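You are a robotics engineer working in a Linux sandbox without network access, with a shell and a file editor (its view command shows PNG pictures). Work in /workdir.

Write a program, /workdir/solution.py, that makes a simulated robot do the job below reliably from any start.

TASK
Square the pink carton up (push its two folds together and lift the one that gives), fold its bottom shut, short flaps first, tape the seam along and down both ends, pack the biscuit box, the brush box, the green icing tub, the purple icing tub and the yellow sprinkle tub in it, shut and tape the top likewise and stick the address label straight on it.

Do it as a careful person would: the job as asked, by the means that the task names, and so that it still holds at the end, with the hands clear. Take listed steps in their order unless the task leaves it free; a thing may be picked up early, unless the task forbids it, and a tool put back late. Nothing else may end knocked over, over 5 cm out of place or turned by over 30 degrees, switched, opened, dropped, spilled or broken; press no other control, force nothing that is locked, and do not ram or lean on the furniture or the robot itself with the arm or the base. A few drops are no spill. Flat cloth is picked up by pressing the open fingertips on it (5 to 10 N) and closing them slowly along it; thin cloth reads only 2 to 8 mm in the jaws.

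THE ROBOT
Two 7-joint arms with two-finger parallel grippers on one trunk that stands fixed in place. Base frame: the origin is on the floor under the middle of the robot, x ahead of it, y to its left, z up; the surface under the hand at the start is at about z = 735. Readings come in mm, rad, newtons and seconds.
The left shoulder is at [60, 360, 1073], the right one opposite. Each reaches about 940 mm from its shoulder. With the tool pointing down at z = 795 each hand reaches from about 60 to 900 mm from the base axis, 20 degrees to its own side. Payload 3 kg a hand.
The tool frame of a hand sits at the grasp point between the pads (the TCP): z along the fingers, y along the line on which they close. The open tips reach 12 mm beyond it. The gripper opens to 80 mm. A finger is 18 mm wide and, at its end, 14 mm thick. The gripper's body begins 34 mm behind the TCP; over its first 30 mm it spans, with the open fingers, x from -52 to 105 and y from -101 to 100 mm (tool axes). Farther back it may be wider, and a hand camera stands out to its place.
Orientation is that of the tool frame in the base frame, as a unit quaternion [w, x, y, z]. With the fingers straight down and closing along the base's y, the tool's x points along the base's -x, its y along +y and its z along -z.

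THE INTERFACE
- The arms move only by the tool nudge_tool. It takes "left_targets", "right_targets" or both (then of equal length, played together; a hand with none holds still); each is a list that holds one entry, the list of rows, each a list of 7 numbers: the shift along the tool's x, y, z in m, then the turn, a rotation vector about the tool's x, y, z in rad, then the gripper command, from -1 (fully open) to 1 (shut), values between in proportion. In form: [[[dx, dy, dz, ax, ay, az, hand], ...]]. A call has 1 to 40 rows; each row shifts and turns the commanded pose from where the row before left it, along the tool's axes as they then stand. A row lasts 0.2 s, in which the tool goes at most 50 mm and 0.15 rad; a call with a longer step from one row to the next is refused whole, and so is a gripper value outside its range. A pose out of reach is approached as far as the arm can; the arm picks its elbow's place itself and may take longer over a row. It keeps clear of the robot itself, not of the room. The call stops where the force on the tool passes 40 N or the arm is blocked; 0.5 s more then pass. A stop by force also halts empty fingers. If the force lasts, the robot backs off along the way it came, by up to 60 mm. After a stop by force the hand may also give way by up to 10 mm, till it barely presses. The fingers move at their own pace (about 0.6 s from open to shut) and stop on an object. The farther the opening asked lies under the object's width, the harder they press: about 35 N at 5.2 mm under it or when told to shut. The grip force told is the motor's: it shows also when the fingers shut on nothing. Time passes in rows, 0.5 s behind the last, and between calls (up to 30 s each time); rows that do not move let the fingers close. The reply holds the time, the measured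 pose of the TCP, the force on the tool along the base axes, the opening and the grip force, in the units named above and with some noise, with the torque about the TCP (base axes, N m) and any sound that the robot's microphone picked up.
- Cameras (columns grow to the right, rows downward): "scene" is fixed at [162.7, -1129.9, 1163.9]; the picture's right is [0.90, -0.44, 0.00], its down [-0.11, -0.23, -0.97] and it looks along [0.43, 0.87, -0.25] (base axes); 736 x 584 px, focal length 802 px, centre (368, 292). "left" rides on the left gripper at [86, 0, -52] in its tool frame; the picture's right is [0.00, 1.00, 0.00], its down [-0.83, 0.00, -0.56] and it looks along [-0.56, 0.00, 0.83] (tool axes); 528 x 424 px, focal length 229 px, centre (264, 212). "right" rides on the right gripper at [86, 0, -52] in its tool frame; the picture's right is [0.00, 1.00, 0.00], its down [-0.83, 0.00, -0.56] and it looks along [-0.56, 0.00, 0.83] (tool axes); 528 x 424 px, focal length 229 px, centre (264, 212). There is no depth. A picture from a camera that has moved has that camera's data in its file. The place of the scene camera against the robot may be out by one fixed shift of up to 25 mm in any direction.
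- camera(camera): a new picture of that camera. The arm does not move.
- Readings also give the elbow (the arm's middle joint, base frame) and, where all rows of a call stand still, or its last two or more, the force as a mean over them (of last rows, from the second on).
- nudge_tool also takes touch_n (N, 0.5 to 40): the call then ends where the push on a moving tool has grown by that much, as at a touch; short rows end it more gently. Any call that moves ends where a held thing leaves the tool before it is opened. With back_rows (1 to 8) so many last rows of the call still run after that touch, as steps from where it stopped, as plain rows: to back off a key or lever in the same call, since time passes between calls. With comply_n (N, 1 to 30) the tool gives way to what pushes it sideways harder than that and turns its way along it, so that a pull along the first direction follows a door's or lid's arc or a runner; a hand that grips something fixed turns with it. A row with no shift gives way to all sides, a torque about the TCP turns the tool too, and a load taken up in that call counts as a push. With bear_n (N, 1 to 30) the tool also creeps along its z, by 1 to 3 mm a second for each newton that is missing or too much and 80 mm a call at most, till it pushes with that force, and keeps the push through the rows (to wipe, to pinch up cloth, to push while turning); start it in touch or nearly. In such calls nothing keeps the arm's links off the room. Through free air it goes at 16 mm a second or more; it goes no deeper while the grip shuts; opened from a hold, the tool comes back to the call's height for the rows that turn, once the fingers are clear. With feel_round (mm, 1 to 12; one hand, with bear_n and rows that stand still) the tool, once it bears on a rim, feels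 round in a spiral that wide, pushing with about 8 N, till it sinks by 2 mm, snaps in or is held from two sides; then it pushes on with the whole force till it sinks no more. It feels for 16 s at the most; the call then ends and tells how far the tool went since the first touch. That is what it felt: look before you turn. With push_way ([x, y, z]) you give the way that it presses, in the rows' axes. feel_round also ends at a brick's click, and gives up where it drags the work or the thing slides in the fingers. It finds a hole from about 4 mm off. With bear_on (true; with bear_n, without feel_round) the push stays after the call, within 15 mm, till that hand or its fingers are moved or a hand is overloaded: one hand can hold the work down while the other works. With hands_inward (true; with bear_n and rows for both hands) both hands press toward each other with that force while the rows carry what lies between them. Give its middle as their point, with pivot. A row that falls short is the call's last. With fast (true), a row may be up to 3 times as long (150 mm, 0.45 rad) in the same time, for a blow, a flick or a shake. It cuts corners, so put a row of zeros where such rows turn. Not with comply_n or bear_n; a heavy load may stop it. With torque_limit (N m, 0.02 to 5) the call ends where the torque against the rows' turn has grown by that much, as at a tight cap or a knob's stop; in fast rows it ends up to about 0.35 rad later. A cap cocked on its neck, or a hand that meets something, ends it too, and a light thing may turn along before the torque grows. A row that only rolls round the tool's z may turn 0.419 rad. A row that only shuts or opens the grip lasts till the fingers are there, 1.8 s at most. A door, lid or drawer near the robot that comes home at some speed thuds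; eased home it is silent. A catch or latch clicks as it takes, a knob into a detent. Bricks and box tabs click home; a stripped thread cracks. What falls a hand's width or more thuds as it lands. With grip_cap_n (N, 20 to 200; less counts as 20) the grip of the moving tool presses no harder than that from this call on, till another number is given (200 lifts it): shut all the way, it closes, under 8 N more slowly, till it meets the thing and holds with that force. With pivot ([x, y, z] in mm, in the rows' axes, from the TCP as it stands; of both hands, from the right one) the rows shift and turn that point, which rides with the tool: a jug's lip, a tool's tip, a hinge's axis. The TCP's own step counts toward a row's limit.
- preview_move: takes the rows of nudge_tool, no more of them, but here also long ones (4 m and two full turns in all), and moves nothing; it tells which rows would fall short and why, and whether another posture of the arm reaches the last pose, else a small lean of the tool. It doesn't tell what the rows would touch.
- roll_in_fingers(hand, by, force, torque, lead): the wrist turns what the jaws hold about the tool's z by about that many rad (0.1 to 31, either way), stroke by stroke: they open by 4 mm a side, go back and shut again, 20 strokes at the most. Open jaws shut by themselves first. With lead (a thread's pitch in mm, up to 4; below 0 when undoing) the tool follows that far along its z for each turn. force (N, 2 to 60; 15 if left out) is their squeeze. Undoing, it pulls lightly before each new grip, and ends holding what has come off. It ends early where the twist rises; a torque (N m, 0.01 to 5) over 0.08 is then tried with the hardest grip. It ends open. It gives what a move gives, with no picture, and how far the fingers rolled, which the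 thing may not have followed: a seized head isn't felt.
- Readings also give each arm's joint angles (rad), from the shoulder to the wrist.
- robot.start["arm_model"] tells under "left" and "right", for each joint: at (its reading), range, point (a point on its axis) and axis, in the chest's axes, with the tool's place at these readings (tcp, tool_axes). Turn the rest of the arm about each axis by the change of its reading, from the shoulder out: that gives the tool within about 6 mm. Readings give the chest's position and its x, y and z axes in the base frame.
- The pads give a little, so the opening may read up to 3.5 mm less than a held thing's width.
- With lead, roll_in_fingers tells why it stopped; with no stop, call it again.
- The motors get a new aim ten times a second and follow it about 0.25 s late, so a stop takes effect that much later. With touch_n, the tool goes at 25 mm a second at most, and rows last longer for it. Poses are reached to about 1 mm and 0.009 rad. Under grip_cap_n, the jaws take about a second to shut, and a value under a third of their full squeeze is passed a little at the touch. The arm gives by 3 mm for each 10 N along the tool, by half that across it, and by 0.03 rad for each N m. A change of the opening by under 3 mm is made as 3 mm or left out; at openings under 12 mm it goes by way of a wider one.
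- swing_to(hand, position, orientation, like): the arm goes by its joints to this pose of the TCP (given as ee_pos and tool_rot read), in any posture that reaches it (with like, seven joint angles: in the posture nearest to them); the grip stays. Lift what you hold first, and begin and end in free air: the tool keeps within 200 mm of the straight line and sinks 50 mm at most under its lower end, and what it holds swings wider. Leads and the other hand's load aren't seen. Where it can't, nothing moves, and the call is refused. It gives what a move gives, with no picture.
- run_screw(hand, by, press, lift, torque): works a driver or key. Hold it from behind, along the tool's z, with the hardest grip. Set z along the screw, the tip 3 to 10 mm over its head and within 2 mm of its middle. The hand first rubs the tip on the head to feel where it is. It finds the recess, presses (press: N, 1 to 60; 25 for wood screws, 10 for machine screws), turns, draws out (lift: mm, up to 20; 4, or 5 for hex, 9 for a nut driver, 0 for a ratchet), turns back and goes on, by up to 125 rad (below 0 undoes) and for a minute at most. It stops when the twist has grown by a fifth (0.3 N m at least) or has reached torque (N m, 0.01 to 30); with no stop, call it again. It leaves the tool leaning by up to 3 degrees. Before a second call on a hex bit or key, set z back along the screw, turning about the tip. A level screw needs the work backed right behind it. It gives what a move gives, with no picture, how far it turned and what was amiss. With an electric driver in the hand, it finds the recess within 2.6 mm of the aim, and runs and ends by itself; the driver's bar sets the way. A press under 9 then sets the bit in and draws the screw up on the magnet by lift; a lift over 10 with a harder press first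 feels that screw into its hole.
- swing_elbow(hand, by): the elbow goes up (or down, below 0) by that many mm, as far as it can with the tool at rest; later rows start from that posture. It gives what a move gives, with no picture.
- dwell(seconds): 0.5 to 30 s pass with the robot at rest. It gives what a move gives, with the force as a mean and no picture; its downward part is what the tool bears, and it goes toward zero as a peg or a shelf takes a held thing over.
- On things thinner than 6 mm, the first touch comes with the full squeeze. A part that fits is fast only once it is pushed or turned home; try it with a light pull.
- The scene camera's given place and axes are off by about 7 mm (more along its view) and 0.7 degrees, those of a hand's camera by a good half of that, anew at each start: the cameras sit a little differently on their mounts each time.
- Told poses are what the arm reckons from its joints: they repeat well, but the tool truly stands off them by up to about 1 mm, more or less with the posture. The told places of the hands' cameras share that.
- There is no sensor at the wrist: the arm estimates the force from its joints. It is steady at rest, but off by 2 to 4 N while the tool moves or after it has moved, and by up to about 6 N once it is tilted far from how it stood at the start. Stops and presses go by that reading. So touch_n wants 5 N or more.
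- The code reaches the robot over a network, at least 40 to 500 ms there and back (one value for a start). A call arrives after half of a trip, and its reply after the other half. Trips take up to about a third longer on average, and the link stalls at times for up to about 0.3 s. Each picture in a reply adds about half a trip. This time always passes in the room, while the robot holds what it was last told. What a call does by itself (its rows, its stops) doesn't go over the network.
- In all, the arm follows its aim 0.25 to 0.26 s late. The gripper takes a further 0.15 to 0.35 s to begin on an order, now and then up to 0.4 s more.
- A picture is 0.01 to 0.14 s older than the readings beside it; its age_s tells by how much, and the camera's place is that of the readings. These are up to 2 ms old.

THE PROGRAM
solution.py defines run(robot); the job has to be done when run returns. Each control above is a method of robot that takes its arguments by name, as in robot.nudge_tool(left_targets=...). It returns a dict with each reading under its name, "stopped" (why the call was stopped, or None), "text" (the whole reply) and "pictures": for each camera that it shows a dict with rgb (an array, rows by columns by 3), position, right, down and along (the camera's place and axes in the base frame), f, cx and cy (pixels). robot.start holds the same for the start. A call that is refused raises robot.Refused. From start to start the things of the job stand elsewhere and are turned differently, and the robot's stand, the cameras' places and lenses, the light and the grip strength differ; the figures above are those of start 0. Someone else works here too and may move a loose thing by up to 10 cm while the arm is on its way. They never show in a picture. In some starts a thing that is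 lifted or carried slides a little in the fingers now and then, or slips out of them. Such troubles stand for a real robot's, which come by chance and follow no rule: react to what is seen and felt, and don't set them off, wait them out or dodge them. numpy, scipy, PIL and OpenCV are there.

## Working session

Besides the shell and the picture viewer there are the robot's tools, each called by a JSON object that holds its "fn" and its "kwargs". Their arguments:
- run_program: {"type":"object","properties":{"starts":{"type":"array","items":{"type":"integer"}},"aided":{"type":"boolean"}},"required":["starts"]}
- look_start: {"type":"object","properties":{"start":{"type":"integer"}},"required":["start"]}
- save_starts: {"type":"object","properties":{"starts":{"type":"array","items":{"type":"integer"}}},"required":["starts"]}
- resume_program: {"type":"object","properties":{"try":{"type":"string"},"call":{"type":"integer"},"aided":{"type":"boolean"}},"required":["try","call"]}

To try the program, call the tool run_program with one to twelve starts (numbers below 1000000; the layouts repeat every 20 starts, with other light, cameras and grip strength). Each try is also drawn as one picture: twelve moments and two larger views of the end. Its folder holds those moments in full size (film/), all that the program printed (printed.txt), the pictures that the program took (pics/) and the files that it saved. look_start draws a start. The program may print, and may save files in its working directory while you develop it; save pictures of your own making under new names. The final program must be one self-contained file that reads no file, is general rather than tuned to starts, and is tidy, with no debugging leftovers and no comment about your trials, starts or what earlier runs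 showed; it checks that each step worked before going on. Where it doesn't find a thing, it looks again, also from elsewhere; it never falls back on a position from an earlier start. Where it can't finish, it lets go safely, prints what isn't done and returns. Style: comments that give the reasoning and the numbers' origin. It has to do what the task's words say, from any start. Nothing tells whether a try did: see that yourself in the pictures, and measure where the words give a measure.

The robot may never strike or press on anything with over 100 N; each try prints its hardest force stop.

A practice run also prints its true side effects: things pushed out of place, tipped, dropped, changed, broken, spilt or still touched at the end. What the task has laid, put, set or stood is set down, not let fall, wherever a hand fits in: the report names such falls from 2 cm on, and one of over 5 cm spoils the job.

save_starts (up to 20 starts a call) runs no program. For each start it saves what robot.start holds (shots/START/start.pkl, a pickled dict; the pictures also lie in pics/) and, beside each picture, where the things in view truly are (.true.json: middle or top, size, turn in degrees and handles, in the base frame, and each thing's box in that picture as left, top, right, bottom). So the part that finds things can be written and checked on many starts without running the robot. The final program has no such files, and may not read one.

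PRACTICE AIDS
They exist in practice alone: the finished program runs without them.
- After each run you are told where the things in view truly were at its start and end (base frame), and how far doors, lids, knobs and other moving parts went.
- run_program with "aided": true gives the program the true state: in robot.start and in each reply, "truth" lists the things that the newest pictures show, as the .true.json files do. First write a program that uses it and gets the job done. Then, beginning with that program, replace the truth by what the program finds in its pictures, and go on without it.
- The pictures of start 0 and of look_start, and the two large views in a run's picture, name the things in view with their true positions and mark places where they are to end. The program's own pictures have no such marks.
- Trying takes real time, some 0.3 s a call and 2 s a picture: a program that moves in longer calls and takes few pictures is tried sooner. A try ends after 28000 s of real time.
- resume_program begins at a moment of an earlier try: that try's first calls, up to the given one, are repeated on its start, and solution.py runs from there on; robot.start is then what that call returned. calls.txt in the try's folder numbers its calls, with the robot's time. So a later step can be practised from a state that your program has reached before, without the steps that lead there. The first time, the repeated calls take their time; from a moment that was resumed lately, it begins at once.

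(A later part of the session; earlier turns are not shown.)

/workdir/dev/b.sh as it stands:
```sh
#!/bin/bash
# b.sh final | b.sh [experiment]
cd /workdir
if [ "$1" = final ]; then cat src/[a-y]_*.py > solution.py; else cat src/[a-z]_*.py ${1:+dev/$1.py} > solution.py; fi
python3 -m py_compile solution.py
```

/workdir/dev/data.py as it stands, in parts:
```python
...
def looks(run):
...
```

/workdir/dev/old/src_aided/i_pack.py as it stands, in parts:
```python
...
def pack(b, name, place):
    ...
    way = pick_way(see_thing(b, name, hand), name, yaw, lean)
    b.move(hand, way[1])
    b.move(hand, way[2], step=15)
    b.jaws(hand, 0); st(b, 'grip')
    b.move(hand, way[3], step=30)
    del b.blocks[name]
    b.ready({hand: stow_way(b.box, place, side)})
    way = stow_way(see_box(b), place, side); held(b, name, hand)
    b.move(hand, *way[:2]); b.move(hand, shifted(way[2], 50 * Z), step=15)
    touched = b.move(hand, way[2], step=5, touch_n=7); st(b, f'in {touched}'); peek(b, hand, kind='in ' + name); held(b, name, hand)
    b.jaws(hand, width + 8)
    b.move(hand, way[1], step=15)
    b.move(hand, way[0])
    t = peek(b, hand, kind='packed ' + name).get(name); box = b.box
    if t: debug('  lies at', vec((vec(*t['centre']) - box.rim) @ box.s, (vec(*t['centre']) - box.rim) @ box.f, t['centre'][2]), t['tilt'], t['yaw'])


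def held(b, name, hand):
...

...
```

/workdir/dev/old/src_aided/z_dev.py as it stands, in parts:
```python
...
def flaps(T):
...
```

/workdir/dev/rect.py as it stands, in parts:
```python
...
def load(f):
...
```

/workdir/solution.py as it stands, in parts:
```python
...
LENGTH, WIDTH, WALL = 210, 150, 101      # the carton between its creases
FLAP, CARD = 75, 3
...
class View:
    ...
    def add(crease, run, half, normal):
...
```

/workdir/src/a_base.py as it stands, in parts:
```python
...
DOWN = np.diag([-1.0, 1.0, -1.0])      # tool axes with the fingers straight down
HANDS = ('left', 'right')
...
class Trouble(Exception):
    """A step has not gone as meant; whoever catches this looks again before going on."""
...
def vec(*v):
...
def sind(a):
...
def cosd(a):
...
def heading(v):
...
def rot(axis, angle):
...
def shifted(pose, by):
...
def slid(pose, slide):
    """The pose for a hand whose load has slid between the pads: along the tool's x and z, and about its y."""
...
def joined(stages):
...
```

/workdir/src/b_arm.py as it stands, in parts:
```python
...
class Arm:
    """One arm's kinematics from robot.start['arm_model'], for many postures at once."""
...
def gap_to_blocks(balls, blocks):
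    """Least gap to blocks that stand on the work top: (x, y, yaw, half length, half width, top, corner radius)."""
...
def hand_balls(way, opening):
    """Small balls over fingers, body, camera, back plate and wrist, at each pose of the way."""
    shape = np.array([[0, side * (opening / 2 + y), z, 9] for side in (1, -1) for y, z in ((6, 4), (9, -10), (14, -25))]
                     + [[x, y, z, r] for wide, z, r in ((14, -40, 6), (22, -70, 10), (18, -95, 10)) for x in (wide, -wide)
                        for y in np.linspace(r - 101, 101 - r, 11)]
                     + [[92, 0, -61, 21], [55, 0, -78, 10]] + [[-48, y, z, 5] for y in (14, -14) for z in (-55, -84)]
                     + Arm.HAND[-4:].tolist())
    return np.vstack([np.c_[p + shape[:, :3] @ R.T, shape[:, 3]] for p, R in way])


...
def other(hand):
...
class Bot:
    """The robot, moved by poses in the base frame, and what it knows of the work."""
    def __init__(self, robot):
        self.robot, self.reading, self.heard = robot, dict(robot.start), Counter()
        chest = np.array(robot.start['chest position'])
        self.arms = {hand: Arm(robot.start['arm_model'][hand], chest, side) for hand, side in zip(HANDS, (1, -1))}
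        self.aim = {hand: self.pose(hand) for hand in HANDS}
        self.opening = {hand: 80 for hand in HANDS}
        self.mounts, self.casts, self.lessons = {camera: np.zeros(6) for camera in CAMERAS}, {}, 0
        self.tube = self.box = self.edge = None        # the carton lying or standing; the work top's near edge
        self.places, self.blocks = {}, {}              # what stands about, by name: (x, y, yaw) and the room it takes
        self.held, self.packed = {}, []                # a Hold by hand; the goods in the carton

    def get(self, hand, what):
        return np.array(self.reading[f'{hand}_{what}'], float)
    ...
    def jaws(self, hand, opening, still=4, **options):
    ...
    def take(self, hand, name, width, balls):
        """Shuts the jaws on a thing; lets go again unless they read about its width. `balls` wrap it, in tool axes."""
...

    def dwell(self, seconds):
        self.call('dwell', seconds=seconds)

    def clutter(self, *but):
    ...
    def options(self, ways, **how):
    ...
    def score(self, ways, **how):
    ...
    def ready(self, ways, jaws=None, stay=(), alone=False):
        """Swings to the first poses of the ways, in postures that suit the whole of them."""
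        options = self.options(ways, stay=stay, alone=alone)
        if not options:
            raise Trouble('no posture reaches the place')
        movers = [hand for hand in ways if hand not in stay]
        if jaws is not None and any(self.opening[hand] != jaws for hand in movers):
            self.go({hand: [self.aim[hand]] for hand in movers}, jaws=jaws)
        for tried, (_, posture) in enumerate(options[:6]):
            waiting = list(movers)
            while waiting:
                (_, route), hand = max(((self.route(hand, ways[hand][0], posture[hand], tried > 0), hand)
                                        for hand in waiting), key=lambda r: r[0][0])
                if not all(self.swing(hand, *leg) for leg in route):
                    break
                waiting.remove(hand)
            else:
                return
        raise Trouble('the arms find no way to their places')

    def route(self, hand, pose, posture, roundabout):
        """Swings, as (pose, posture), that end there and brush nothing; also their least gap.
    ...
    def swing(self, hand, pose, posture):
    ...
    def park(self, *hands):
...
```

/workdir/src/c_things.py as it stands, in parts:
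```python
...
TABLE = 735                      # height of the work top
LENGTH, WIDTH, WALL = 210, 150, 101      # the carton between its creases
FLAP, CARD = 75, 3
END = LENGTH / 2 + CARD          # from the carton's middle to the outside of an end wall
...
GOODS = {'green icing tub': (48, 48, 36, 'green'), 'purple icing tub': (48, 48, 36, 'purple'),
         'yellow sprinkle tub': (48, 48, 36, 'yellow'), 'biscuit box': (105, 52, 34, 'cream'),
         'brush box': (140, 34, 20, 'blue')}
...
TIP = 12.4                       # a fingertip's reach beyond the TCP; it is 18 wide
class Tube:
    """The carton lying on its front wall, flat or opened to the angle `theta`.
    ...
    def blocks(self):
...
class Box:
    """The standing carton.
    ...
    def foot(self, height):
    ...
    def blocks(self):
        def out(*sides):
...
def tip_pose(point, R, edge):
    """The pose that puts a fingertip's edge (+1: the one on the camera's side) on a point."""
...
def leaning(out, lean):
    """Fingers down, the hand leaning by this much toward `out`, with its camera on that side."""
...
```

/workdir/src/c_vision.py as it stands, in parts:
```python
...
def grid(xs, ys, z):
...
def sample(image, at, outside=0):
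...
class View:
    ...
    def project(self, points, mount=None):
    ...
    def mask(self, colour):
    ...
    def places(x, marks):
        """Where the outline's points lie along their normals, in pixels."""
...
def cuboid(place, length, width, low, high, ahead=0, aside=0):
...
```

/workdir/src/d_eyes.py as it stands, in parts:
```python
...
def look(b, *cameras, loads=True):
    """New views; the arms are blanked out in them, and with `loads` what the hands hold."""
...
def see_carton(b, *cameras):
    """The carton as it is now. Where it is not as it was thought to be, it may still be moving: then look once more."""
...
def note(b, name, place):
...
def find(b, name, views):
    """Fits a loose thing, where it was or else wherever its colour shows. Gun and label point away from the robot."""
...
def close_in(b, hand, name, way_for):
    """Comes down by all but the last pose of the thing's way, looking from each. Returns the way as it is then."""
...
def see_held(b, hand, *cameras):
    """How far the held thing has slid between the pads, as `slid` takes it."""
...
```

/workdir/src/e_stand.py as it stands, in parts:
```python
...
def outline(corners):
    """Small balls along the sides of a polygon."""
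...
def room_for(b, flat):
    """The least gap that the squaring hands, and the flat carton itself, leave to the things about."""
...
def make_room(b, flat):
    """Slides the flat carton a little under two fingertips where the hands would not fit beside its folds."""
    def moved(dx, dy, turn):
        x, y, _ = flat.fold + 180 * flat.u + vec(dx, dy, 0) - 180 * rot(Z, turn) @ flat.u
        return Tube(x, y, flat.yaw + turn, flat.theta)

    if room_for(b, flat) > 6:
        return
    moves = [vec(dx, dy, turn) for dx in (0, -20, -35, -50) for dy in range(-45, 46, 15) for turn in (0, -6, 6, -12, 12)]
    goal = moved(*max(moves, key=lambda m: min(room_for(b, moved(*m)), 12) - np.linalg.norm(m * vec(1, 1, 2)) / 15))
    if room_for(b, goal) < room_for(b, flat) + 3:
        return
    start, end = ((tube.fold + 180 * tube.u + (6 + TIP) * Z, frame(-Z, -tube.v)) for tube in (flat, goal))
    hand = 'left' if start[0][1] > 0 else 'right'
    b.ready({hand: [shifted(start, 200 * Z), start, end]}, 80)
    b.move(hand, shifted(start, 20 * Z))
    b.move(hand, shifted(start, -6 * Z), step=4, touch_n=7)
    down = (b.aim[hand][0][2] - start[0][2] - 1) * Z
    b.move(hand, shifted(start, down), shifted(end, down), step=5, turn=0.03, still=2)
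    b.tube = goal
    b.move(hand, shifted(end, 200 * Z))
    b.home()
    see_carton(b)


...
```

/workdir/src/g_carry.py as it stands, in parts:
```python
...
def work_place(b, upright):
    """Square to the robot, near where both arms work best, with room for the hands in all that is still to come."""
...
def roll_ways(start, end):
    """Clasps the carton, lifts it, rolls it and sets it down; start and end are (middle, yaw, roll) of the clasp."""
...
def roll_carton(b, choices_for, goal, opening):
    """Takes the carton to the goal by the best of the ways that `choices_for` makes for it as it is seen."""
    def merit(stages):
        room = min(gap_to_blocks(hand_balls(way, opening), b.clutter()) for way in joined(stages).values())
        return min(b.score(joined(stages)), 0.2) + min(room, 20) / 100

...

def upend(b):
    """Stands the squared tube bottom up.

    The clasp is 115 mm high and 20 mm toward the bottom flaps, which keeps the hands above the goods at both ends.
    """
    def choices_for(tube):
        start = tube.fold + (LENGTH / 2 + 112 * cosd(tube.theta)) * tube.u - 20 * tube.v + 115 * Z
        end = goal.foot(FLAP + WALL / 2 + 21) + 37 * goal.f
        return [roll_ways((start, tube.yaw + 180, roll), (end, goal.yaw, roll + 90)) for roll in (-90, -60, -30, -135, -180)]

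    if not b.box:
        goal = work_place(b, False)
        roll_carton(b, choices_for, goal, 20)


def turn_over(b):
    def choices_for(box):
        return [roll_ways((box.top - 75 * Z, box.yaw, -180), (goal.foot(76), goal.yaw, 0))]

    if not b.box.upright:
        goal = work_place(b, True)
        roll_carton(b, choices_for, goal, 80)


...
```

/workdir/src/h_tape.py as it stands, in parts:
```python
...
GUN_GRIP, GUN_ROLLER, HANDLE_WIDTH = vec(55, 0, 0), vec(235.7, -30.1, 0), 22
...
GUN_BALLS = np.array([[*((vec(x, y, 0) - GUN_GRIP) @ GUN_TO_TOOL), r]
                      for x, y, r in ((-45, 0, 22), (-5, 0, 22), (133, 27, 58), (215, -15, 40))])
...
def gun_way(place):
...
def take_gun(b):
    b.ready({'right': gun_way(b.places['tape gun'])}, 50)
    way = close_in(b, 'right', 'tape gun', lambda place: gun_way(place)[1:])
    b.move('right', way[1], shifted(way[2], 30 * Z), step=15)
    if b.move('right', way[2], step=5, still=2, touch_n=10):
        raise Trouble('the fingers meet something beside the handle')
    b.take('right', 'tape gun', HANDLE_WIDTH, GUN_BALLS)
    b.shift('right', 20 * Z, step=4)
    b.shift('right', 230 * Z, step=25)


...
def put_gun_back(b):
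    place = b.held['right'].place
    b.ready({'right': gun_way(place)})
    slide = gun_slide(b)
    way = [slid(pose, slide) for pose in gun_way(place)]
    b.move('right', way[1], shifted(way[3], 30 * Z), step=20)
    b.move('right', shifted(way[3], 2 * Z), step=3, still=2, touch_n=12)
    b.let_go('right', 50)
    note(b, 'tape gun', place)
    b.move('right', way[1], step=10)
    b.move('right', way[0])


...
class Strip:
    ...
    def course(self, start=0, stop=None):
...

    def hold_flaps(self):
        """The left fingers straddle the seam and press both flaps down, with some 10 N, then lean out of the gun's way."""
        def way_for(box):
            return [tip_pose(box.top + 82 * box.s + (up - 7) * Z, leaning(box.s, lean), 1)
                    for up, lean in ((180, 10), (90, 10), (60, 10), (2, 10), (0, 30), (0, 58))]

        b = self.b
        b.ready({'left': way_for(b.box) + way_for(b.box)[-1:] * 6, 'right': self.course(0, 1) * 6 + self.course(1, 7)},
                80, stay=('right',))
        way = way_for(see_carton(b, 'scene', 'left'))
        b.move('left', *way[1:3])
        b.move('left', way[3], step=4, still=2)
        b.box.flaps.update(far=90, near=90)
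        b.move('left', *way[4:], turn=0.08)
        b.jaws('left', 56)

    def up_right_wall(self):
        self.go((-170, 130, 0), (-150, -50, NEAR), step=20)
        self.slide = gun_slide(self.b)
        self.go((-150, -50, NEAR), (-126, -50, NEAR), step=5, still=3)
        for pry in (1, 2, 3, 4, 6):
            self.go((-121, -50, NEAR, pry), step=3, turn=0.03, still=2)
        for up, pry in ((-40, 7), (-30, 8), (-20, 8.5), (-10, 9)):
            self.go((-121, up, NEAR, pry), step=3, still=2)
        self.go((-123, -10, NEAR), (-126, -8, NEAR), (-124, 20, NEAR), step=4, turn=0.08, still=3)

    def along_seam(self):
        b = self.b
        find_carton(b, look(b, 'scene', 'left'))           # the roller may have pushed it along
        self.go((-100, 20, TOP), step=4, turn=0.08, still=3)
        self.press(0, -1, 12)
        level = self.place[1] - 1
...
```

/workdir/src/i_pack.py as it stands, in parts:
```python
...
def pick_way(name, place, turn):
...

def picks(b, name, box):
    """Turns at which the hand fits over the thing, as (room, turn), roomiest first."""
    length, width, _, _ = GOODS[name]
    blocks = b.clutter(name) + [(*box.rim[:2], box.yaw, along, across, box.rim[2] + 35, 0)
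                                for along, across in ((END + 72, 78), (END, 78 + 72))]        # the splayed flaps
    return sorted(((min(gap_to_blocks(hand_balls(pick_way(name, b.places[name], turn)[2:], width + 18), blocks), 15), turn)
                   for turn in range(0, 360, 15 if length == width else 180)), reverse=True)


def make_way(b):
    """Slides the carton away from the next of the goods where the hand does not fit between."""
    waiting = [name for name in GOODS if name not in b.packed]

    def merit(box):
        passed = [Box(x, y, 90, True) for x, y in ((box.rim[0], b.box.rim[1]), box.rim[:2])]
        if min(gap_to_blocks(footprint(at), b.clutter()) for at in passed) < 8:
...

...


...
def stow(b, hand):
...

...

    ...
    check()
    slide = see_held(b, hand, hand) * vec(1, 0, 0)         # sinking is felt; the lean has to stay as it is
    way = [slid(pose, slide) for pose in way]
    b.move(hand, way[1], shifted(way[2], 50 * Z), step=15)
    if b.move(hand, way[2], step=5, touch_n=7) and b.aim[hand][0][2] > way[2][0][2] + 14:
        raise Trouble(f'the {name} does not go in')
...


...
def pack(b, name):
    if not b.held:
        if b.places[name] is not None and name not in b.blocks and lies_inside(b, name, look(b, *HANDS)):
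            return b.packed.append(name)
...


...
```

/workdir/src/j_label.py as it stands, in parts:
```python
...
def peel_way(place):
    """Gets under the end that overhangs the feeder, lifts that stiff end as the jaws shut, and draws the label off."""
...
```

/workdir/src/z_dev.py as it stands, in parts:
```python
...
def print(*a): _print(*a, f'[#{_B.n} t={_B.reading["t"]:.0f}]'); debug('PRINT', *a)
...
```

```bash
cd /workdir && cat > dev/world.py <<'EOF'
import sys, glob, json, pickle, time
for f in sorted(glob.glob('/workdir/src/[a-y]_*.py')): exec(open(f).read())
np.set_printoptions(precision=1, suppress=True, linewidth=200)
class Rb:
    def __init__(s,i): s.start=pickle.load(open(f'/workdir/shots/{i%20}/start.pkl','rb'))
def things(i):
    seen={}
    for f in sorted(glob.glob(f'/workdir/shots/{i}/pics/000_*.true.json')):
        for t in json.load(open(f))['things']: seen[t['name']]=t
    for d in sorted(glob.glob(f'/workdir/runs/*_start{i}/looks.jsonl')):
        for l in list(open(d))[:3]:
            l=json.loads(l)
            if l['n']<16:
                for n,t in l['truth'].items(): seen.setdefault(n,t)
    return seen
def true_tube(T):
    if 'pink carton' in T:
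        c = T['pink carton']; u = vec(cosd(c['yaw']), sind(c['yaw']), 0); o = vec(*c['centre'])
    else:
        w = T['pink carton back wall']; v = vec(*w['axis']) * np.sign(w['axis'][0]); u = np.cross(v, Z); o = vec(*w['centre']) - u * 150
    return Tube(*(o - 105 * u)[:2], heading(u), 2)
def world(i):
    b=Bot(Rb(i)); T=things(i); b.missing=[]
    for name in (*GOODS,'tape gun','label'):
        t=T.get({'tape gun': 'red tape gun', 'label': 'address label'}.get(name, name))
        if not t: b.missing.append(name); continue
        note(b,name,vec(*t.get('handles',[t['centre']])[0][:2], t['yaw']+90*(name=='label')))
    b.tube=true_tube(T); b.edge=(b.tube.fold+180*b.tube.u)[0]-150; b.T=T
    return b
EOF
cat > dev/w1.py <<'EOF'
exec(open('/workdir/dev/world.py').read())
for i in range(20):
    b=world(i); out=[]
    for name in GOODS:
        if name not in b.places: out.append(None); continue
        length,width,_,_=GOODS[name]
        out.append(round(max(min(gap_to_blocks(hand_balls(pick_way(name,b.places[name],turn)[2:],width+18),b.clutter(name)),99) for turn in range(0,360,15 if length==width else 180))))
        b.blocks.pop(name)
    b=world(i)
    g=gap_to_blocks(hand_balls(gun_way(b.places['tape gun'])[3:],50),b.clutter('tape gun'))
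    p=gap_to_blocks(hand_balls(peel_way(b.places['label'])[1:3],50),b.blocks['tape gun']) if 'label' in b.places else 0
    print(i,b.missing,out,'gun',round(g),'room flat',round(room_for(b,b.tube)), {n[:5]:p.round().astype(int).tolist() for n,p in b.places.items() if n in ('biscuit box','brush box','label','tape gun')})
EOF
python3 dev/w1.py
```

```text
0 [] [53, 99, 32, 27, 99] gun 140 room flat 12 {'biscu': [786, 44, -62], 'brush': [792, -124, -71], 'tape ': [544, -407, 3], 'label': [811, 202, 6]}
1 [] [44, 60, 84, 50, -26] gun 271 room flat 7 {'biscu': [682, 77, 6], 'brush': [627, 212, 7], 'tape ': [432, -304, 13], 'label': [575, 345, -18]}
2 [] [52, 31, 99, 25, 99] gun 203 room flat 11 {'biscu': [782, 221, -108], 'brush': [704, -9, -72], 'tape ': [465, -319, 10], 'label': [630, 345, 0]}
3 [] [43, 31, 71, 18, 99] gun 82 room flat 4 {'biscu': [783, 119, 71], 'brush': [743, -155, -101], 'tape ': [519, -402, 4], 'label': [728, 268, -9]}
4 [] [55, 99, 99, 16, 99] gun 234 room flat 18 {'biscu': [765, 119, -30], 'brush': [735, -85, -105], 'tape ': [452, -381, 9], 'label': [744, 262, 28]}
5 [] [47, 50, 79, 38, 99] gun 170 room flat -24 {'biscu': [791, 118, 52], 'brush': [781, -79, -85], 'tape ': [502, -341, 4], 'label': [642, 274, 8]}Traceback (most recent call last):
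  File "/workdir/dev/w1.py", line 10, in <module>
    g=gap_to_blocks(hand_balls(gun_way(b.places['tape gun'])[3:],50),b.clutter('tape gun'))
                                       ~~~~~~~~^^^^^^^^^^^^
KeyError: 'tape gun'
```

```bash
cd /workdir && cat > dev/w1.py <<'EOF'
exec(open('/workdir/dev/world.py').read())
for i in range(6,20):
    b=world(i); out=[]
    for name in GOODS:
        if name not in b.places: out.append(None); continue
        length,width,_,_=GOODS[name]
        out.append(round(max(min(gap_to_blocks(hand_balls(pick_way(name,b.places[name],turn)[2:],width+18),b.clutter(name)),99) for turn in range(0,360,15 if length==width else 180))))
        b.blocks.pop(name)
    b=world(i)
    g=gap_to_blocks(hand_balls(gun_way(b.places['tape gun'])[3:],50),b.clutter('tape gun')) if 'tape gun' in b.places else 999
    print(i,b.missing,out,'gun',round(g),'room flat',round(room_for(b,b.tube)), {n[:5]:p.round().astype(int).tolist() for n,p in b.places.items() if n in ('biscuit box','brush box','label','tape gun')})
EOF
python3 dev/w1.py
```

```text
6 ['tape gun'] [58, 33, 99, 78, 99] gun 999 room flat 5 {'biscu': [680, 30, -112], 'brush': [573, -107, 69], 'label': [560, 237, 23]}
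7 [] [60, 60, 70, 24, 99] gun 171 room flat 14 {'biscu': [737, 85, -171], 'brush': [689, -72, -107], 'tape ': [439, -401, 3], 'label': [636, 270, -27]}
8 [] [52, 19, 99, 20, 96] gun 133 room flat 17 {'biscu': [813, 81, 113], 'brush': [711, 24, -96], 'tape ': [472, -429, 9], 'label': [726, 233, -8]}
9 ['tape gun'] [45, 82, 26, 25, 99] gun 999 room flat 11 {'biscu': [481, 167, 172], 'brush': [648, -118, -92], 'label': [590, 284, 37]}
10 ['tape gun'] [90, 88, 23, 42, 99] gun 999 room flat 14 {'biscu': [721, 78, 157], 'brush': [739, -78, -86], 'label': [662, 273, 8]}
11 [] [52, 36, 73, 43, 99] gun 205 room flat -25 {'biscu': [847, 70, -22], 'brush': [799, -85, -105], 'tape ': [547, -414, 6], 'label': [695, 291, -7]}
12 ['tape gun'] [72, 99, 44, 42, 99] gun 999 room flat 7 {'biscu': [745, 45, -90], 'brush': [736, -158, -98], 'label': [770, 215, 4]}
13 [] [58, 99, 99, 43, 99] gun 171 room flat 24 {'biscu': [769, 68, 90], 'brush': [716, -93, -103], 'tape ': [433, -416, 7], 'label': [711, 234, 26]}
14 [] [47, 94, 94, 50, 99] gun 205 room flat 11 {'biscu': [661, 51, 150], 'brush': [590, -120, -90], 'tape ': [365, -419, 10], 'label': [530, 245, 0]}
15 ['tape gun'] [57, 99, 22, -5, 99] gun 999 room flat 7 {'biscu': [791, 139, -87], 'brush': [687, -148, -91], 'label': [619, 203, -3]}
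16 ['tape gun'] [74, 61, 72, 18, 99] gun 999 room flat 13 {'biscu': [702, 145, 80], 'brush': [689, -49, -99], 'label': [665, 294, -12]}
17 [] [54, 31, 82, 38, 99] gun 145 room flat -18 {'biscu': [807, 80, -101], 'brush': [803, -70, -102], 'tape ': [587, -388, 8], 'label': [748, 240, 18]}
18 [] [48, 43, 35, 22, 99] gun 189 room flat -24 {'biscu': [736, 146, 76], 'brush': [713, -104, -96], 'tape ': [469, -395, 6], 'label': [551, 240, -23]}
19 ['tape gun'] [69, 84, 33, 76, -26] gun 999 room flat -1 {'biscu': [749, 93, 101], 'brush': [660, 215, 176], 'label': [601, 339, 14]}
```

```bash
cd /workdir && cat > dev/w2.py <<'EOF'
exec(open('/workdir/dev/world.py').read())
for i in map(int,sys.argv[1:]):
    b=world(i); t=b.tube; tube=Tube(*(t.fold+80*t.u)[:2],t.yaw,89.5)
    if i==1: tube=Tube(440,85,-85,90)
    goal=work_place(b,False)
    start = tube.fold + (LENGTH / 2 + 112 * cosd(tube.theta)) * tube.u - 20 * tube.v + 115 * Z
    end = goal.foot(FLAP + WALL / 2 + 21) + 37 * goal.f
    out=[]
    for roll in (0,-15,-30,-45,-60,-90,-135,-180):
        st=roll_ways((start, tube.yaw + 180, roll), (end, goal.yaw, roll + 90))
        room={k:min(gap_to_blocks(hand_balls(way, 20), b.clutter()) for way in s.values()) for k,s in st.items()}
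        out.append(f'{roll}: {b.score(joined(st)):.2f} {min(room["near"],room["press"]):.0f}/{room["set"]:.0f}')
    print(i,goal.rim[:2],' | '.join(out),flush=True)
EOF
python3 dev/w2.py 0 1 2 3 4 5 6 7 8 9 > /tmp/a.txt & python3 dev/w2.py 10 11 12 13 14 15 16 17 18 19 > /tmp/b.txt; wait; cat /tmp/a.txt /tmp/b.txt
```

```text
0 [510. -15.] 0: -2.30 50/56 | -15: 0.00 50/41 | -30: 0.21 47/39 | -45: 0.27 40/40 | -60: 0.28 34/46 | -90: 0.40 27/81 | -135: 0.48 19/69 | -180: 0.39 50/56
1 [460. -45.] 0: -1.89 35/-12 | -15: 0.02 35/-13 | -30: 0.17 34/-9 | -45: 0.14 31/4 | -60: 0.14 27/22 | -90: 0.25 22/44 | -135: 0.36 -15/23 | -180: 0.26 35/-12
2 [450.   5.] 0: -1.96 30/25 | -15: 0.03 38/13 | -30: 0.25 35/13 | -45: 0.41 31/11 | -60: 0.43 22/27 | -90: 0.45 -11/68 | -135: 0.40 9/63 | -180: 0.52 5/25
3 [490. -15.] 0: -2.17 25/14 | -15: 0.01 27/12 | -30: 0.23 18/24 | -45: 0.31 7/47 | -60: 0.29 7/53 | -90: 0.31 4/68 | -135: 0.44 7/51 | -180: 0.34 25/14
4 [440.   5.] 0: -1.92 37/38 | -15: 0.04 38/48 | -30: 0.26 35/50 | -45: 0.37 31/55 | -60: 0.38 24/58 | -90: 0.49 12/73 | -135: 0.37 12/36 | -180: 0.49 37/38
5 [510. -45.] 0: -2.29 15/11 | -15: 0.00 15/-4 | -30: 0.20 11/-4 | -45: 0.40 6/6 | -60: 0.58 -1/21 | -90: 0.68 -11/51 | -135: 0.59 -23/45 | -180: 0.69 15/11
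6 [440. -85.] 0: -1.72 40/14 | -15: 0.02 41/8 | -30: -5.90 18/10 | -45: -6.22 -1/4 | -60: -6.02 3/19 | -90: 0.10 9/47 | -135: 0.17 12/36 | -180: 0.08 22/14
7 [480. -45.] 0: -2.11 22/28 | -15: 0.01 23/31 | -30: 0.22 21/30 | -45: 0.23 16/32 | -60: 0.25 10/30 | -90: 0.39 -1/55 | -135: 0.44 2/30 | -180: 0.36 22/28
8 [490. -35.] 0: -2.17 32/39 | -15: 0.01 30/39 | -30: 0.19 25/39 | -45: 0.17 18/40 | -60: 0.13 12/51 | -90: 0.15 6/64 | -135: 0.24 0/34 | -180: 0.23 32/39
9 [440. -95.] 0: -1.64 17/12 | -15: 0.03 17/11 | -30: 0.13 13/18 | -45: 0.11 1/32 | -60: 0.13 -14/51 | -90: 0.26 -13/61 | -135: 0.33 2/34 | -180: 0.24 -1/12
10 [510. -55.] 0: -2.20 50/38 | -15: -0.01 52/29 | -30: 0.20 49/22 | -45: 0.30 45/21 | -60: 0.28 39/26 | -90: 0.33 18/61 | -135: 0.45 24/33 | -180: 0.39 33/38
11 [570. -25.] 0: -2.81 15/25 | -15: -0.49 13/22 | -30: 0.16 8/20 | -45: 0.35 1/18 | -60: 0.57 -5/22 | -90: 0.55 -12/47 | -135: 0.55 1/33 | -180: 0.60 15/25
12 [510. -45.] 0: -2.22 41/32 | -15: 0.00 43/24 | -30: 0.20 41/30 | -45: 0.40 38/27 | -60: 0.40 41/44 | -90: 0.50 1/80 | -135: 0.59 -1/60 | -180: 0.52 16/32
13 [460.  -5.] 0: -2.00 39/34 | -15: 0.03 41/39 | -30: 0.13 35/43 | -45: 0.11 31/50 | -60: 0.12 25/57 | -90: 0.24 15/65 | -135: 0.33 12/28 | -180: 0.24 39/34
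14 [440. -55.] 0: -1.68 30/1 | -15: 0.03 34/-0 | -30: 0.14 12/-1 | -45: 0.12 -3/-1 | -60: 0.14 2/12 | -90: 0.26 18/34 | -135: 0.32 -2/30 | -180: 0.25 30/1
15 [440. -95.] 0: -1.66 56/55 | -15: 0.03 66/30 | -30: 0.21 64/10 | -45: 0.17 59/16 | -60: 0.15 53/13 | -90: 0.16 41/57 | -135: 0.28 48/67 | -180: 0.24 56/55
16 [510. -45.] 0: -2.29 38/38 | -15: -0.00 36/36 | -30: 0.20 32/37 | -45: 0.17 10/38 | -60: 0.17 -8/48 | -90: 0.28 -11/59 | -135: 0.39 22/48 | -180: 0.29 5/38
17 [570. -15.] 0: -2.81 16/10 | -15: -0.46 16/9 | -30: 0.16 13/12 | -45: 0.36 7/17 | -60: 0.58 -4/14 | -90: 0.54 -10/50 | -135: 0.55 -15/30 | -180: 0.60 16/10
18 [440. -65.] 0: -1.83 15/21 | -15: 0.03 13/12 | -30: 0.24 8/4 | -45: 0.38 1/4 | -60: 0.40 -5/11 | -90: 0.49 -12/45 | -135: 0.38 1/37 | -180: 0.50 15/21
19 [480. -55.] 0: -2.08 51/18 | -15: 0.01 50/15 | -30: 0.22 47/28 | -45: 0.25 40/36 | -60: 0.25 34/43 | -90: 0.34 22/53 | -135: 0.46 -1/47 | -180: 0.36 34/18
```

```bash
cd /workdir && sed -n '150,166p;256,276p' runs/073_start3/log.txt | cut -c1-200; grep -n "ready score\|route \|refused\|leant" runs/073_start1/log.txt | cut -c1-160; grep "#.* carton \[" runs/073_start[13]/log.txt | grep BAD | cut -c1-200
```

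```text
   >> heard: rip, rip
#158 314s along_seam<lay L[487  94 953] F[ 0 -2 -3] w56.2
#159 316s along_seam<lay L[ 585  244 1052] F[ 0 -2 -2] w56.2
   ready score 0.1
#160 320s ready<rest L[ 580  420 1201] F[-2 -1  0] w56.2
#161 323s along_seam<lay R[ 483   34 1109] F[ 2 -2  3] w22.0
   >> heard: rip
#162 326s along_seam<lay R[ 482   83 1108] F[ 3 -2  3] w22.0
   >> heard: rip, rip
#163 331s along_seam<lay R[ 479  246 1010] F[ 4 -2 -4] w22.0
   #165 carton [489. -14.  91.  -2.  92.  92.  90.  90.] 0.96/243 err [ 2.7  0.7 -0.1 -0.3] true [92. 92. 90. 90.] 
   ready score -0.04
#166 334s ready<down_left_wall L[ 580  420 1200] F[ 0  2 -1] w79.9
#167 337s ready<down_left_wall L[ 587  -24 1030] F[0 0 0] w79.9
#168 340s down_left_wall<lay L[547 -23 944] F[ 1 -1  0] w79.9
#169 342s down_left_wall<lay L[549 -24 927] F[-1  0 17] w79.9
   #171 carton [488. -16.  90.  -2.  92.  92.  90.  90.] 0.87/364 err [-0.2 -2.1 -1.  -0.3] true [92. 92. 90. 90.] 
#267 541s stow<pack R[ 529  -35 1000] F[1 0 0] w55.8
   #268 inside green icing tub True [-24.  39. 760.] tilt 9
===== packing the purple icing tub 268 540.6 cpu 19
#269 546s ready<rest R[ 580 -420 1200] F[0 0 0] w55.8
#270 547s ready<fetch L[ 580  420 1200] F[-1 -1 -1] w65.9
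   route left 2 -22
#271 549s ready<fetch L[ 580  420 1311] F[0 0 0] w65.9
#272 552s ready<fetch L[ 681  391 1012] F[0 0 0] w65.9
#273 553s close_in<fetch L[ 681  391 1012] F[0 0 1] w65.9
   #274 find purple icing tub [681. 391.  -1.] 1.00/38 err [-1.4  0.6 -0. ] 
#275 556s close_in<fetch L[680 391 817] F[-1 -1  2] w65.9
   #276 find purple icing tub [680. 391.  -1.] 0.93/41 err [-2.4  1.2 -0. ] 
#277 557s fetch<pack L[679 392 817] F[-1  0  1] w65.9
#278 560s fetch<pack L[679 392 772] F[0 0 2] w65.9
#279 562s jaws<take L[679 392 772] F[0 0 1] w46.8
#280 564s fetch<pack L[ 680  391 1012] F[-2  2 -2] w46.8
   route left 2 -27
#281 566s ready<stow L[ 679  391 1122] F[-1  1  0] w46.8
#282 570s ready<stow L[ 453  -35 1000] F[ 0  1 -1] w46.8
   #285 carton [490. -16.  89.   1. -72. -74. -71. -74.] 0.90/431 err [ 0.9 -0.5  0.5 -0.4] true [-72. -71. -70. -72.] 
#286 572s stow<pack L[455 -33 900] F[ 0 -1  0] w46.8
159:   ready score 0.1
161:   >> swing_to refused: it found no way there; nothing moved
163:   >> swing_to refused: it found no way there; nothing moved
165:   >> swing_to refused: it found no way there; nothing moved
208:   ready score 0.1
216:   ready score -0.11
246:   ready score 0.1
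311:   >> swing_to refused: it found no way there; nothing moved
324:   ready score 0.1
```

```bash
cd /workdir && sed -n '156,170p;212,222p' runs/073_start1/log.txt | cut -c1-200
```

```text
#162 286s jaws<take R[ 486 -303  763] F[ 0 -1  0] w21.8
#163 288s take_gun<seal R[ 486 -303  784] F[ 0 -1 -4] w21.8
#164 291s take_gun<seal R[ 486 -303 1013] F[ 1 -1 -5] w21.8
   ready score 0.1
#165 292s ready<rest L[ 580  420 1200] F[-2  1 -2] w79.7
   >> swing_to refused: it found no way there; nothing moved
#166 295s ready<lay R[ 479 -300 1140] F[ 2  2 -4] w21.8
   >> swing_to refused: it found no way there; nothing moved
#167 296s ready<lay R[ 479 -300 1140] F[ 2  1 -4] w21.8
   >> swing_to refused: it found no way there; nothing moved
#168 296s ready<lay R[ 479 -300 1140] F[ 2  1 -4] w21.8
#169 301s ready<lay R[ 467 -248 1225] F[ 0 -2 -4] w21.8
#170 303s ready<hold_flaps L[ 456   27 1101] F[0 2 0] w79.7
   #172 carton [460. -46.  92.  -2.  92.  92.  42.  45.] 0.90/434 err [-0.  -0.7 -0.5 -0.1] true [91. 93. 42. 44.] 
#173 305s hold_flaps<lay L[458  30 981] F[-2  1 -2] w79.7
#209 374s along_seam<lay R[ 452   54 1107] F[ 1 -4  6] w21.8
   >> heard: rip, rip
#210 379s along_seam<lay R[ 442  218 1012] F[ 0 -2 -6] w21.8
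   #212 carton [461. -46.  93.  -2.  92.  92.  90.  90.] 0.94/282 err [-0.2 -0.2  0.3 -0. ] true [91. 93. 90. 90.] 
   ready score -0.11
#213 381s ready<down_left_wall L[ 580  420 1200] F[1 0 0] w79.7
#214 384s ready<down_left_wall L[ 560  -52 1029] F[0 1 0] w79.7
#215 386s down_left_wall<lay L[519 -54 945] F[ 0 -1  1] w79.7
#216 389s down_left_wall<lay L[521 -53 927] F[-3  3 16] w79.9
   #218 carton [462. -46.  93.  -1.  92.  92.  90.  90.] 0.94/430 err [ 0.  -0.6  0.3  0.5] true [nan 93. 90. 90.] 
#219 395s down_left_wall<lay R[441 250 981] F[-2 -2 -4] w21.8
```

```bash
cd /workdir && python3 - <<'EOF'
import re
def sub(f, a, b):
    s=open(f).read(); assert s.count(a)==1, (f, a, s.count(a)); open(f,'w').write(s.replace(a,b))
A='src/b_arm.py'
sub(A, "                     + Arm.HAND[-4:].tolist())", "                     + Arm.HAND[Arm.HAND[:, 2] < -100].tolist())")
sub(A, """        for tried, (_, posture) in enumerate(options[:6]):
            waiting = list(movers)
            while waiting:
                (_, route), hand = max(((self.route(hand, ways[hand][0], posture[hand], tried > 0), hand)
                                        for hand in waiting), key=lambda r: r[0][0])
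                if not all(self.swing(hand, *leg) for leg in route):
                    break
                waiting.remove(hand)
            else:
                return
""", """        refused = []
        for _, posture in options[:1] + options:           # after a refusal the way is roundabout, first to the same posture
            waiting = list(movers)
            if len(refused) > 12 or any((hand, tuple(posture[hand])) in refused[1:] for hand in movers):
                continue
            while waiting:
                (_, route), hand = max(((self.route(hand, ways[hand][0], posture[hand], bool(refused)), hand)
                                        for hand in waiting), key=lambda r: r[0][0])
                if not all(self.swing(hand, *leg) for leg in route):
                    refused.append((hand, tuple(posture[hand])))
                    break
                waiting.remove(hand)
            else:
                return
""")
sub(A, """    def dwell(self, seconds):""", '''    def drag(self, hand, start, end):
        """Slides a flat thing under the two fingertips, which press on it with some 10 N."""
        self.move(hand, shifted(start, 20 * Z))
        if not self.move(hand, shifted(start, -6 * Z), step=4, touch_n=7):
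            raise Trouble('the fingertips meet nothing')
        down = (self.aim[hand][0][2] - start[0][2] - 1) * Z
        self.move(hand, shifted(start, down), shifted(end, down), step=5, turn=0.03, still=2)
        self.move(hand, shifted(end, 200 * Z))

    def dwell(self, seconds):''')
sub(A, "        self.held, self.packed = {}, []                # a Hold by hand; the goods in the carton\n",
 "        self.held, self.packed = {}, []                # a Hold by hand; the goods in the carton\n        self.gun_place = None                          # where the tape gun is to be put back, while it is away\n")
E='src/e_stand.py'
sub(E, """    b.move(hand, shifted(start, 20 * Z))
    b.move(hand, shifted(start, -6 * Z), step=4, touch_n=7)
    down = (b.aim[hand][0][2] - start[0][2] - 1) * Z
    b.move(hand, shifted(start, down), shifted(end, down), step=5, turn=0.03, still=2)
    b.tube = goal
    b.move(hand, shifted(end, 200 * Z))
""", """    b.drag(hand, start, end)
    b.tube = goal
""")
G='src/g_carry.py'
sub(G, "for roll in (-90, -60, -30, -135, -180)]", "for roll in (-90, -60, -45, -30, -135, -180)]")
sub(G, "return min(b.score(joined(stages)), 0.2) + min(room, 20) / 100", "return min(b.score(joined(stages)), 0.15) + min(room, 20) / 100")
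H='src/h_tape.py'
sub(H, """    b.take('right', 'tape gun', HANDLE_WIDTH, GUN_BALLS)
""", """    b.take('right', 'tape gun', HANDLE_WIDTH, GUN_BALLS)
    if b.gun_place is None:
        b.gun_place = b.places['tape gun']
""")
sub(H, "    place = b.held['right'].place\n", "    place = b.gun_place\n")
sub(H, "    note(b, 'tape gun', place)\n", "    note(b, 'tape gun', place)\n    b.gun_place = None\n")
s=open(H).read()
i=s.index("    def hold_flaps(self):"); j=s.index("    def up_right_wall(self):")
s=s[:i]+'''    def hold_flaps(self):
        """The left fingers straddle the seam and press both flaps down, with some 10 N, then lean out of the gun's way.

        Steep flaps stand as far apart as the fingers. So the hand comes down rolled and off the middle, to get
        the near finger behind its flap first, and then swerves to do the same for the far one.
        """
        def way_for(box):
            off = max(51 - FLAP * sind(min(box.flaps['far'], box.flaps['near']) - 2), 0)
            return [tip_pose(box.top + 82 * box.s + across * box.f + up * Z, rot(box.s, roll) @ leaning(box.s, lean), 1)
                    for across, up, roll, lean in ((0, 173, 0, 10), (-off, 100, -18, 10), (-off, 66, -18, 10),
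                                                   (off, 55, -18, 10), (off / 2, 38, 0, 10), (0, 23, 0, 10),
                                                   (0, -5, 0, 10), (0, -7, 0, 30), (0, -7, 0, 58))]

        b = self.b
        b.ready({'left': way_for(b.box) + way_for(b.box)[-1:] * 6, 'right': self.course(0, 1) * 9 + self.course(1, 7)},
                80, stay=('right',))
        box = see_carton(b, 'scene', 'left')
        way = way_for(box)
        b.move('left', way[1])
        b.move('left', *way[2:7], step=5, turn=0.08, still=2)
        b.move('left', *way[7:], turn=0.08)
        # Seen from the side, flaps that still stand show against the hand behind them.
        scene, = look(b, 'scene')
        above = box.top + grid(np.arange(10, 81, 10), (-45, 45), 35) @ rot(Z, box.yaw).T
        if sample(scene.mask('pink'), scene.project(above)[0]).mean() > 0.4:
            b.move('left', *way[7:5:-1], way[1], step=10, turn=0.08)
            raise Trouble('a flap has slipped past the fingers')
        box.flaps.update(far=90, near=90)
        b.jaws('left', 56)

'''+s[j:]
open(H,'w').write(s)
I='src/i_pack.py'
sub(I, """    slide = see_held(b, hand, hand) * vec(1, 0, 0)         # sinking is felt; the lean has to stay as it is
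    way = [slid(pose, slide) for pose in way]
    b.move(hand, way[1], shifted(way[2], 50 * Z), step=15)
""", """    b.move(hand, shifted(way[2], 50 * Z), step=15)
""")
s=open(I).read()
i=s.index("def picks(b, name, box):"); j=s.index("def make_way(b):")
s=s[:i]+'''def picks(b, name, box, place=None):
    """Turns at which the hand fits over the thing, as (room, turn), roomiest first."""
    length, width, _, _ = GOODS[name]
    place, blocks = b.places[name] if place is None else place, b.clutter(name)
    if box:                                                # with its splayed flaps
        blocks += [(*box.rim[:2], box.yaw, along, across, box.rim[2] + 35, 0) for along, across in ((END + 72, 78), (END, 78 + 72))]
    return sorted(((min(gap_to_blocks(hand_balls(pick_way(name, place, turn)[2:], width + 18), blocks), 15), turn)
                   for turn in range(0, 360, 15 if length == width else 180)), reverse=True)


def draw_out(b, name):
    """Slides a box clear where something tall beside it leaves no room for the hand's body.

    For that the fingers stand in line with the box, so that the body is no wider than it.
    """
    length, width, height, _ = GOODS[name]
    blocks = b.clutter(name) + b.blocks['carton']

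    def way_for(place, turn):
        pose = vec(*place[:2], TABLE + height + TIP), rot(Z, place[2] + turn) @ DOWN
        return [shifted(pose, Z * rise) for rise in (220, 0)]

    def merit(move, turn):
        here, there = b.places[name], b.places[name] + move
        room = min(gap_to_blocks(hand_balls(way_for(here, turn)[1:] + way_for(there, turn)[1:], 60), blocks),
                   gap_to_blocks(outline(cuboid(there, length, width, 9, 9)[[0, 2, 6, 4]]), blocks))
        return (min(room, 8) + picks(b, name, None, there)[0][0] + picks(b, name, b.box, there)[0][0] / 4
                - np.linalg.norm(move) / 12)

    if length == width or picks(b, name, None)[0][0] > 5:
        return
    moves = [vec(dx, dy, 0) for dx in range(-60, 21, 20) for dy in range(-60, 61, 20)]
    move, turn = max(((move, turn) for move in moves for turn in (90, -90)), key=lambda choice: merit(*choice))
    hand = max(HANDS, key=lambda hand: b.score({hand: way_for(b.places[name], turn)}, alone=True))
    b.park(other(hand))
    b.ready({hand: way_for(b.places[name], turn)}, 60)
    start = close_in(b, hand, name, lambda place: way_for(place, turn))[1]
    b.drag(hand, start, shifted(start, move))
    note(b, name, b.places[name] + move)
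    if not find(b, name, look(b, hand)):
        raise Trouble(f'the {name} is not seen')


'''+s[j:]
s=s.replace("    make_way(b)\n    choices","    draw_out(b, name)\n    make_way(b)\n    choices")
s=s.replace("if b.places[name] is not None and name not in b.blocks and lies_inside","if name not in b.blocks and lies_inside")
open(I,'w').write(s)
EOF
cat > dev/w3.py <<'EOF'
exec(open('/workdir/dev/world.py').read())
for i,name,box in ((1,'brush box',(461,-67)),(19,'brush box',(480,-55)),(15,'biscuit box',(440,-95))):
    b=world(i); b.box=Box(*box,90,True,0,[-72]*4); b.blocks['carton']=b.box.blocks()
    for n in GOODS:
        if n==name: break
        b.blocks.pop(n)
    b.park=lambda *a:None
    def ready(ways,j): print(b.score(ways,alone=True),list(ways))
    b.ready=ready; close_in=lambda b,h,n,w:w(b.places[n]); find=lambda *a:True; look=lambda *a:0
    b.drag=lambda h,s,e: print(s[0],e[0],s[1][:,0],gap_to_blocks(hand_balls([s,e],60),b.clutter(name)+b.blocks['carton']))
    t=time.time(); print(picks(b,name,None),picks(b,name,b.box)); draw_out(b,name); print(picks(b,name,None),picks(b,name,b.box),time.time()-t)
EOF
python3 dev/w3.py; python3 dev/w2.py 1 2 3 6 9 14 18
```

```text
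[(np.float64(-26.0), 180), (np.float64(-26.0), 0)] [(np.float64(-26.0), 180), (np.float64(-26.0), 0)]
0.39042701690614345 ['left']
[627.  212.  767.4] [647.  152.  767.4] [ 0.1 -1.   0. ] 7.440434553935315
[(np.float64(12.204107407234485), 180), (np.float64(12.204107407234456), 0)] [(np.float64(12.204107407234456), 0), (np.float64(11.41278245242627), 180)] 0.2227768898010254
[(np.float64(-26.0), 180), (np.float64(-26.0), 0)] [(np.float64(-26.0), 180), (np.float64(-26.0), 0)]
0.364489609422469 ['left']
[660.  215.  767.4] [680.  175.  767.4] [-0.1 -1.   0. ] 22.560211223912187
[(15, 180), (15, 0)] [(15, 180), (15, 0)] 0.20168590545654297
[(np.float64(-5.045150180044203), 180), (np.float64(-12.797237138323226), 0)] [(np.float64(-5.045150180044203), 180), (np.float64(-12.797237138323226), 0)]
0.32925663589364224 ['left']
[791.  139.  781.4] [791.  119.  781.4] [-1.  -0.1  0. ] 11.714749809095018
[(np.float64(14.927440515047252), 180), (np.float64(-4.3202892563820825), 0)] [(np.float64(14.927440515047252), 180), (np.float64(-4.3202892563820825), 0)] 0.21072840690612793
1 [460. -45.] 0: -1.89 35/-12 | -15: 0.02 35/-13 | -30: 0.17 30/-9 | -45: 0.14 15/4 | -60: 0.14 4/22 | -90: 0.25 -6/44 | -135: 0.36 -15/23 | -180: 0.26 35/-12
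2 [450.   5.] 0: -1.96 30/25 | -15: 0.03 38/13 | -30: 0.25 35/13 | -45: 0.41 31/11 | -60: 0.43 19/27 | -90: 0.45 -11/68 | -135: 0.40 -0/63 | -180: 0.52 5/25
3 [490. -15.] 0: -2.17 25/14 | -15: 0.01 27/12 | -30: 0.23 18/24 | -45: 0.31 7/47 | -60: 0.29 7/53 | -90: 0.31 4/68 | -135: 0.44 -2/51 | -180: 0.34 25/14
6 [440. -85.] 0: -1.72 40/14 | -15: 0.02 41/6 | -30: -5.90 18/-2 | -45: -6.22 -1/4 | -60: -6.02 2/19 | -90: 0.10 -9/47 | -135: 0.17 12/36 | -180: 0.08 22/14
9 [440. -95.] 0: -1.64 17/12 | -15: 0.03 17/11 | -30: 0.13 13/18 | -45: 0.11 1/32 | -60: 0.13 -14/51 | -90: 0.26 -13/61 | -135: 0.33 2/34 | -180: 0.24 -1/12
14 [440. -75.] 0: -1.53 30/-10 | -15: 0.03 34/-8 | -30: 0.14 12/-2 | -45: 0.12 -3/10 | -60: 0.14 2/25 | -90: 0.26 18/44 | -135: 0.32 -2/32 | -180: 0.25 30/-10
18 [440. -75.] 0: -1.77 15/7 | -15: 0.03 13/1 | -30: 0.24 8/1 | -45: 0.38 1/10 | -60: 0.40 -5/16 | -90: 0.49 -12/47 | -135: 0.39 -0/37 | -180: 0.50 15/7
```

```bash
cd /workdir && python3 - <<'EOF'
def sub(f, a, b):
    s=open(f).read(); assert s.count(a)==1, (f, a, s.count(a)); open(f,'w').write(s.replace(a,b))
G='src/g_carry.py'
s=open(G).read()
i=s.index("def upend(b):"); j=s.index("def turn_over(b):")
s=s[:i]+'''def upend(b):
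    """Stands the squared tube bottom up.

    The clasp is high and 20 mm toward the bottom flaps, which keeps the hands above the goods at both ends.
    """
    def choice(tube, up, roll):
        start = tube.fold + (LENGTH / 2 + (up - CARD) * cosd(tube.theta)) * tube.u - 20 * tube.v + up * Z
        end = goal.foot(FLAP + WALL / 2 + 21) + (up - CARD - WIDTH / 2) * goal.f
        return roll_ways((start, tube.yaw + 180, roll), (end, goal.yaw, roll + 90))

    def choices_for(tube):
        return [choice(tube, up, roll) for up in (115, 127) for roll in (-90, -60, -45, -30, -135, -180)]

    if not b.box:
        goal = work_place(b, False)
        roll_carton(b, choices_for, goal, 20)


'''+s[j:]
open(G,'w').write(s)
sub(G,"min(room, 20) / 100","min(room, 15) / 100")
EOF
dev/b.sh && python3 - <<'EOF'
import ast,builtins
src=open('/workdir/solution.py').read(); t=ast.parse(src)
defined=set(dir(builtins))
for n in ast.walk(t):
    if isinstance(n,(ast.FunctionDef,ast.ClassDef)): defined.add(n.name)
    elif isinstance(n,ast.Name) and isinstance(n.ctx,ast.Store): defined.add(n.id)
    elif isinstance(n,ast.arg): defined.add(n.arg)
    elif isinstance(n,ast.alias): defined.add((n.asname or n.name).split('.')[0])
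    elif isinstance(n,ast.ExceptHandler) and n.name: defined.add(n.name)
print({n.id for n in ast.walk(t) if isinstance(n,ast.Name) and n.id not in defined})
EOF
```

```text
set()
```

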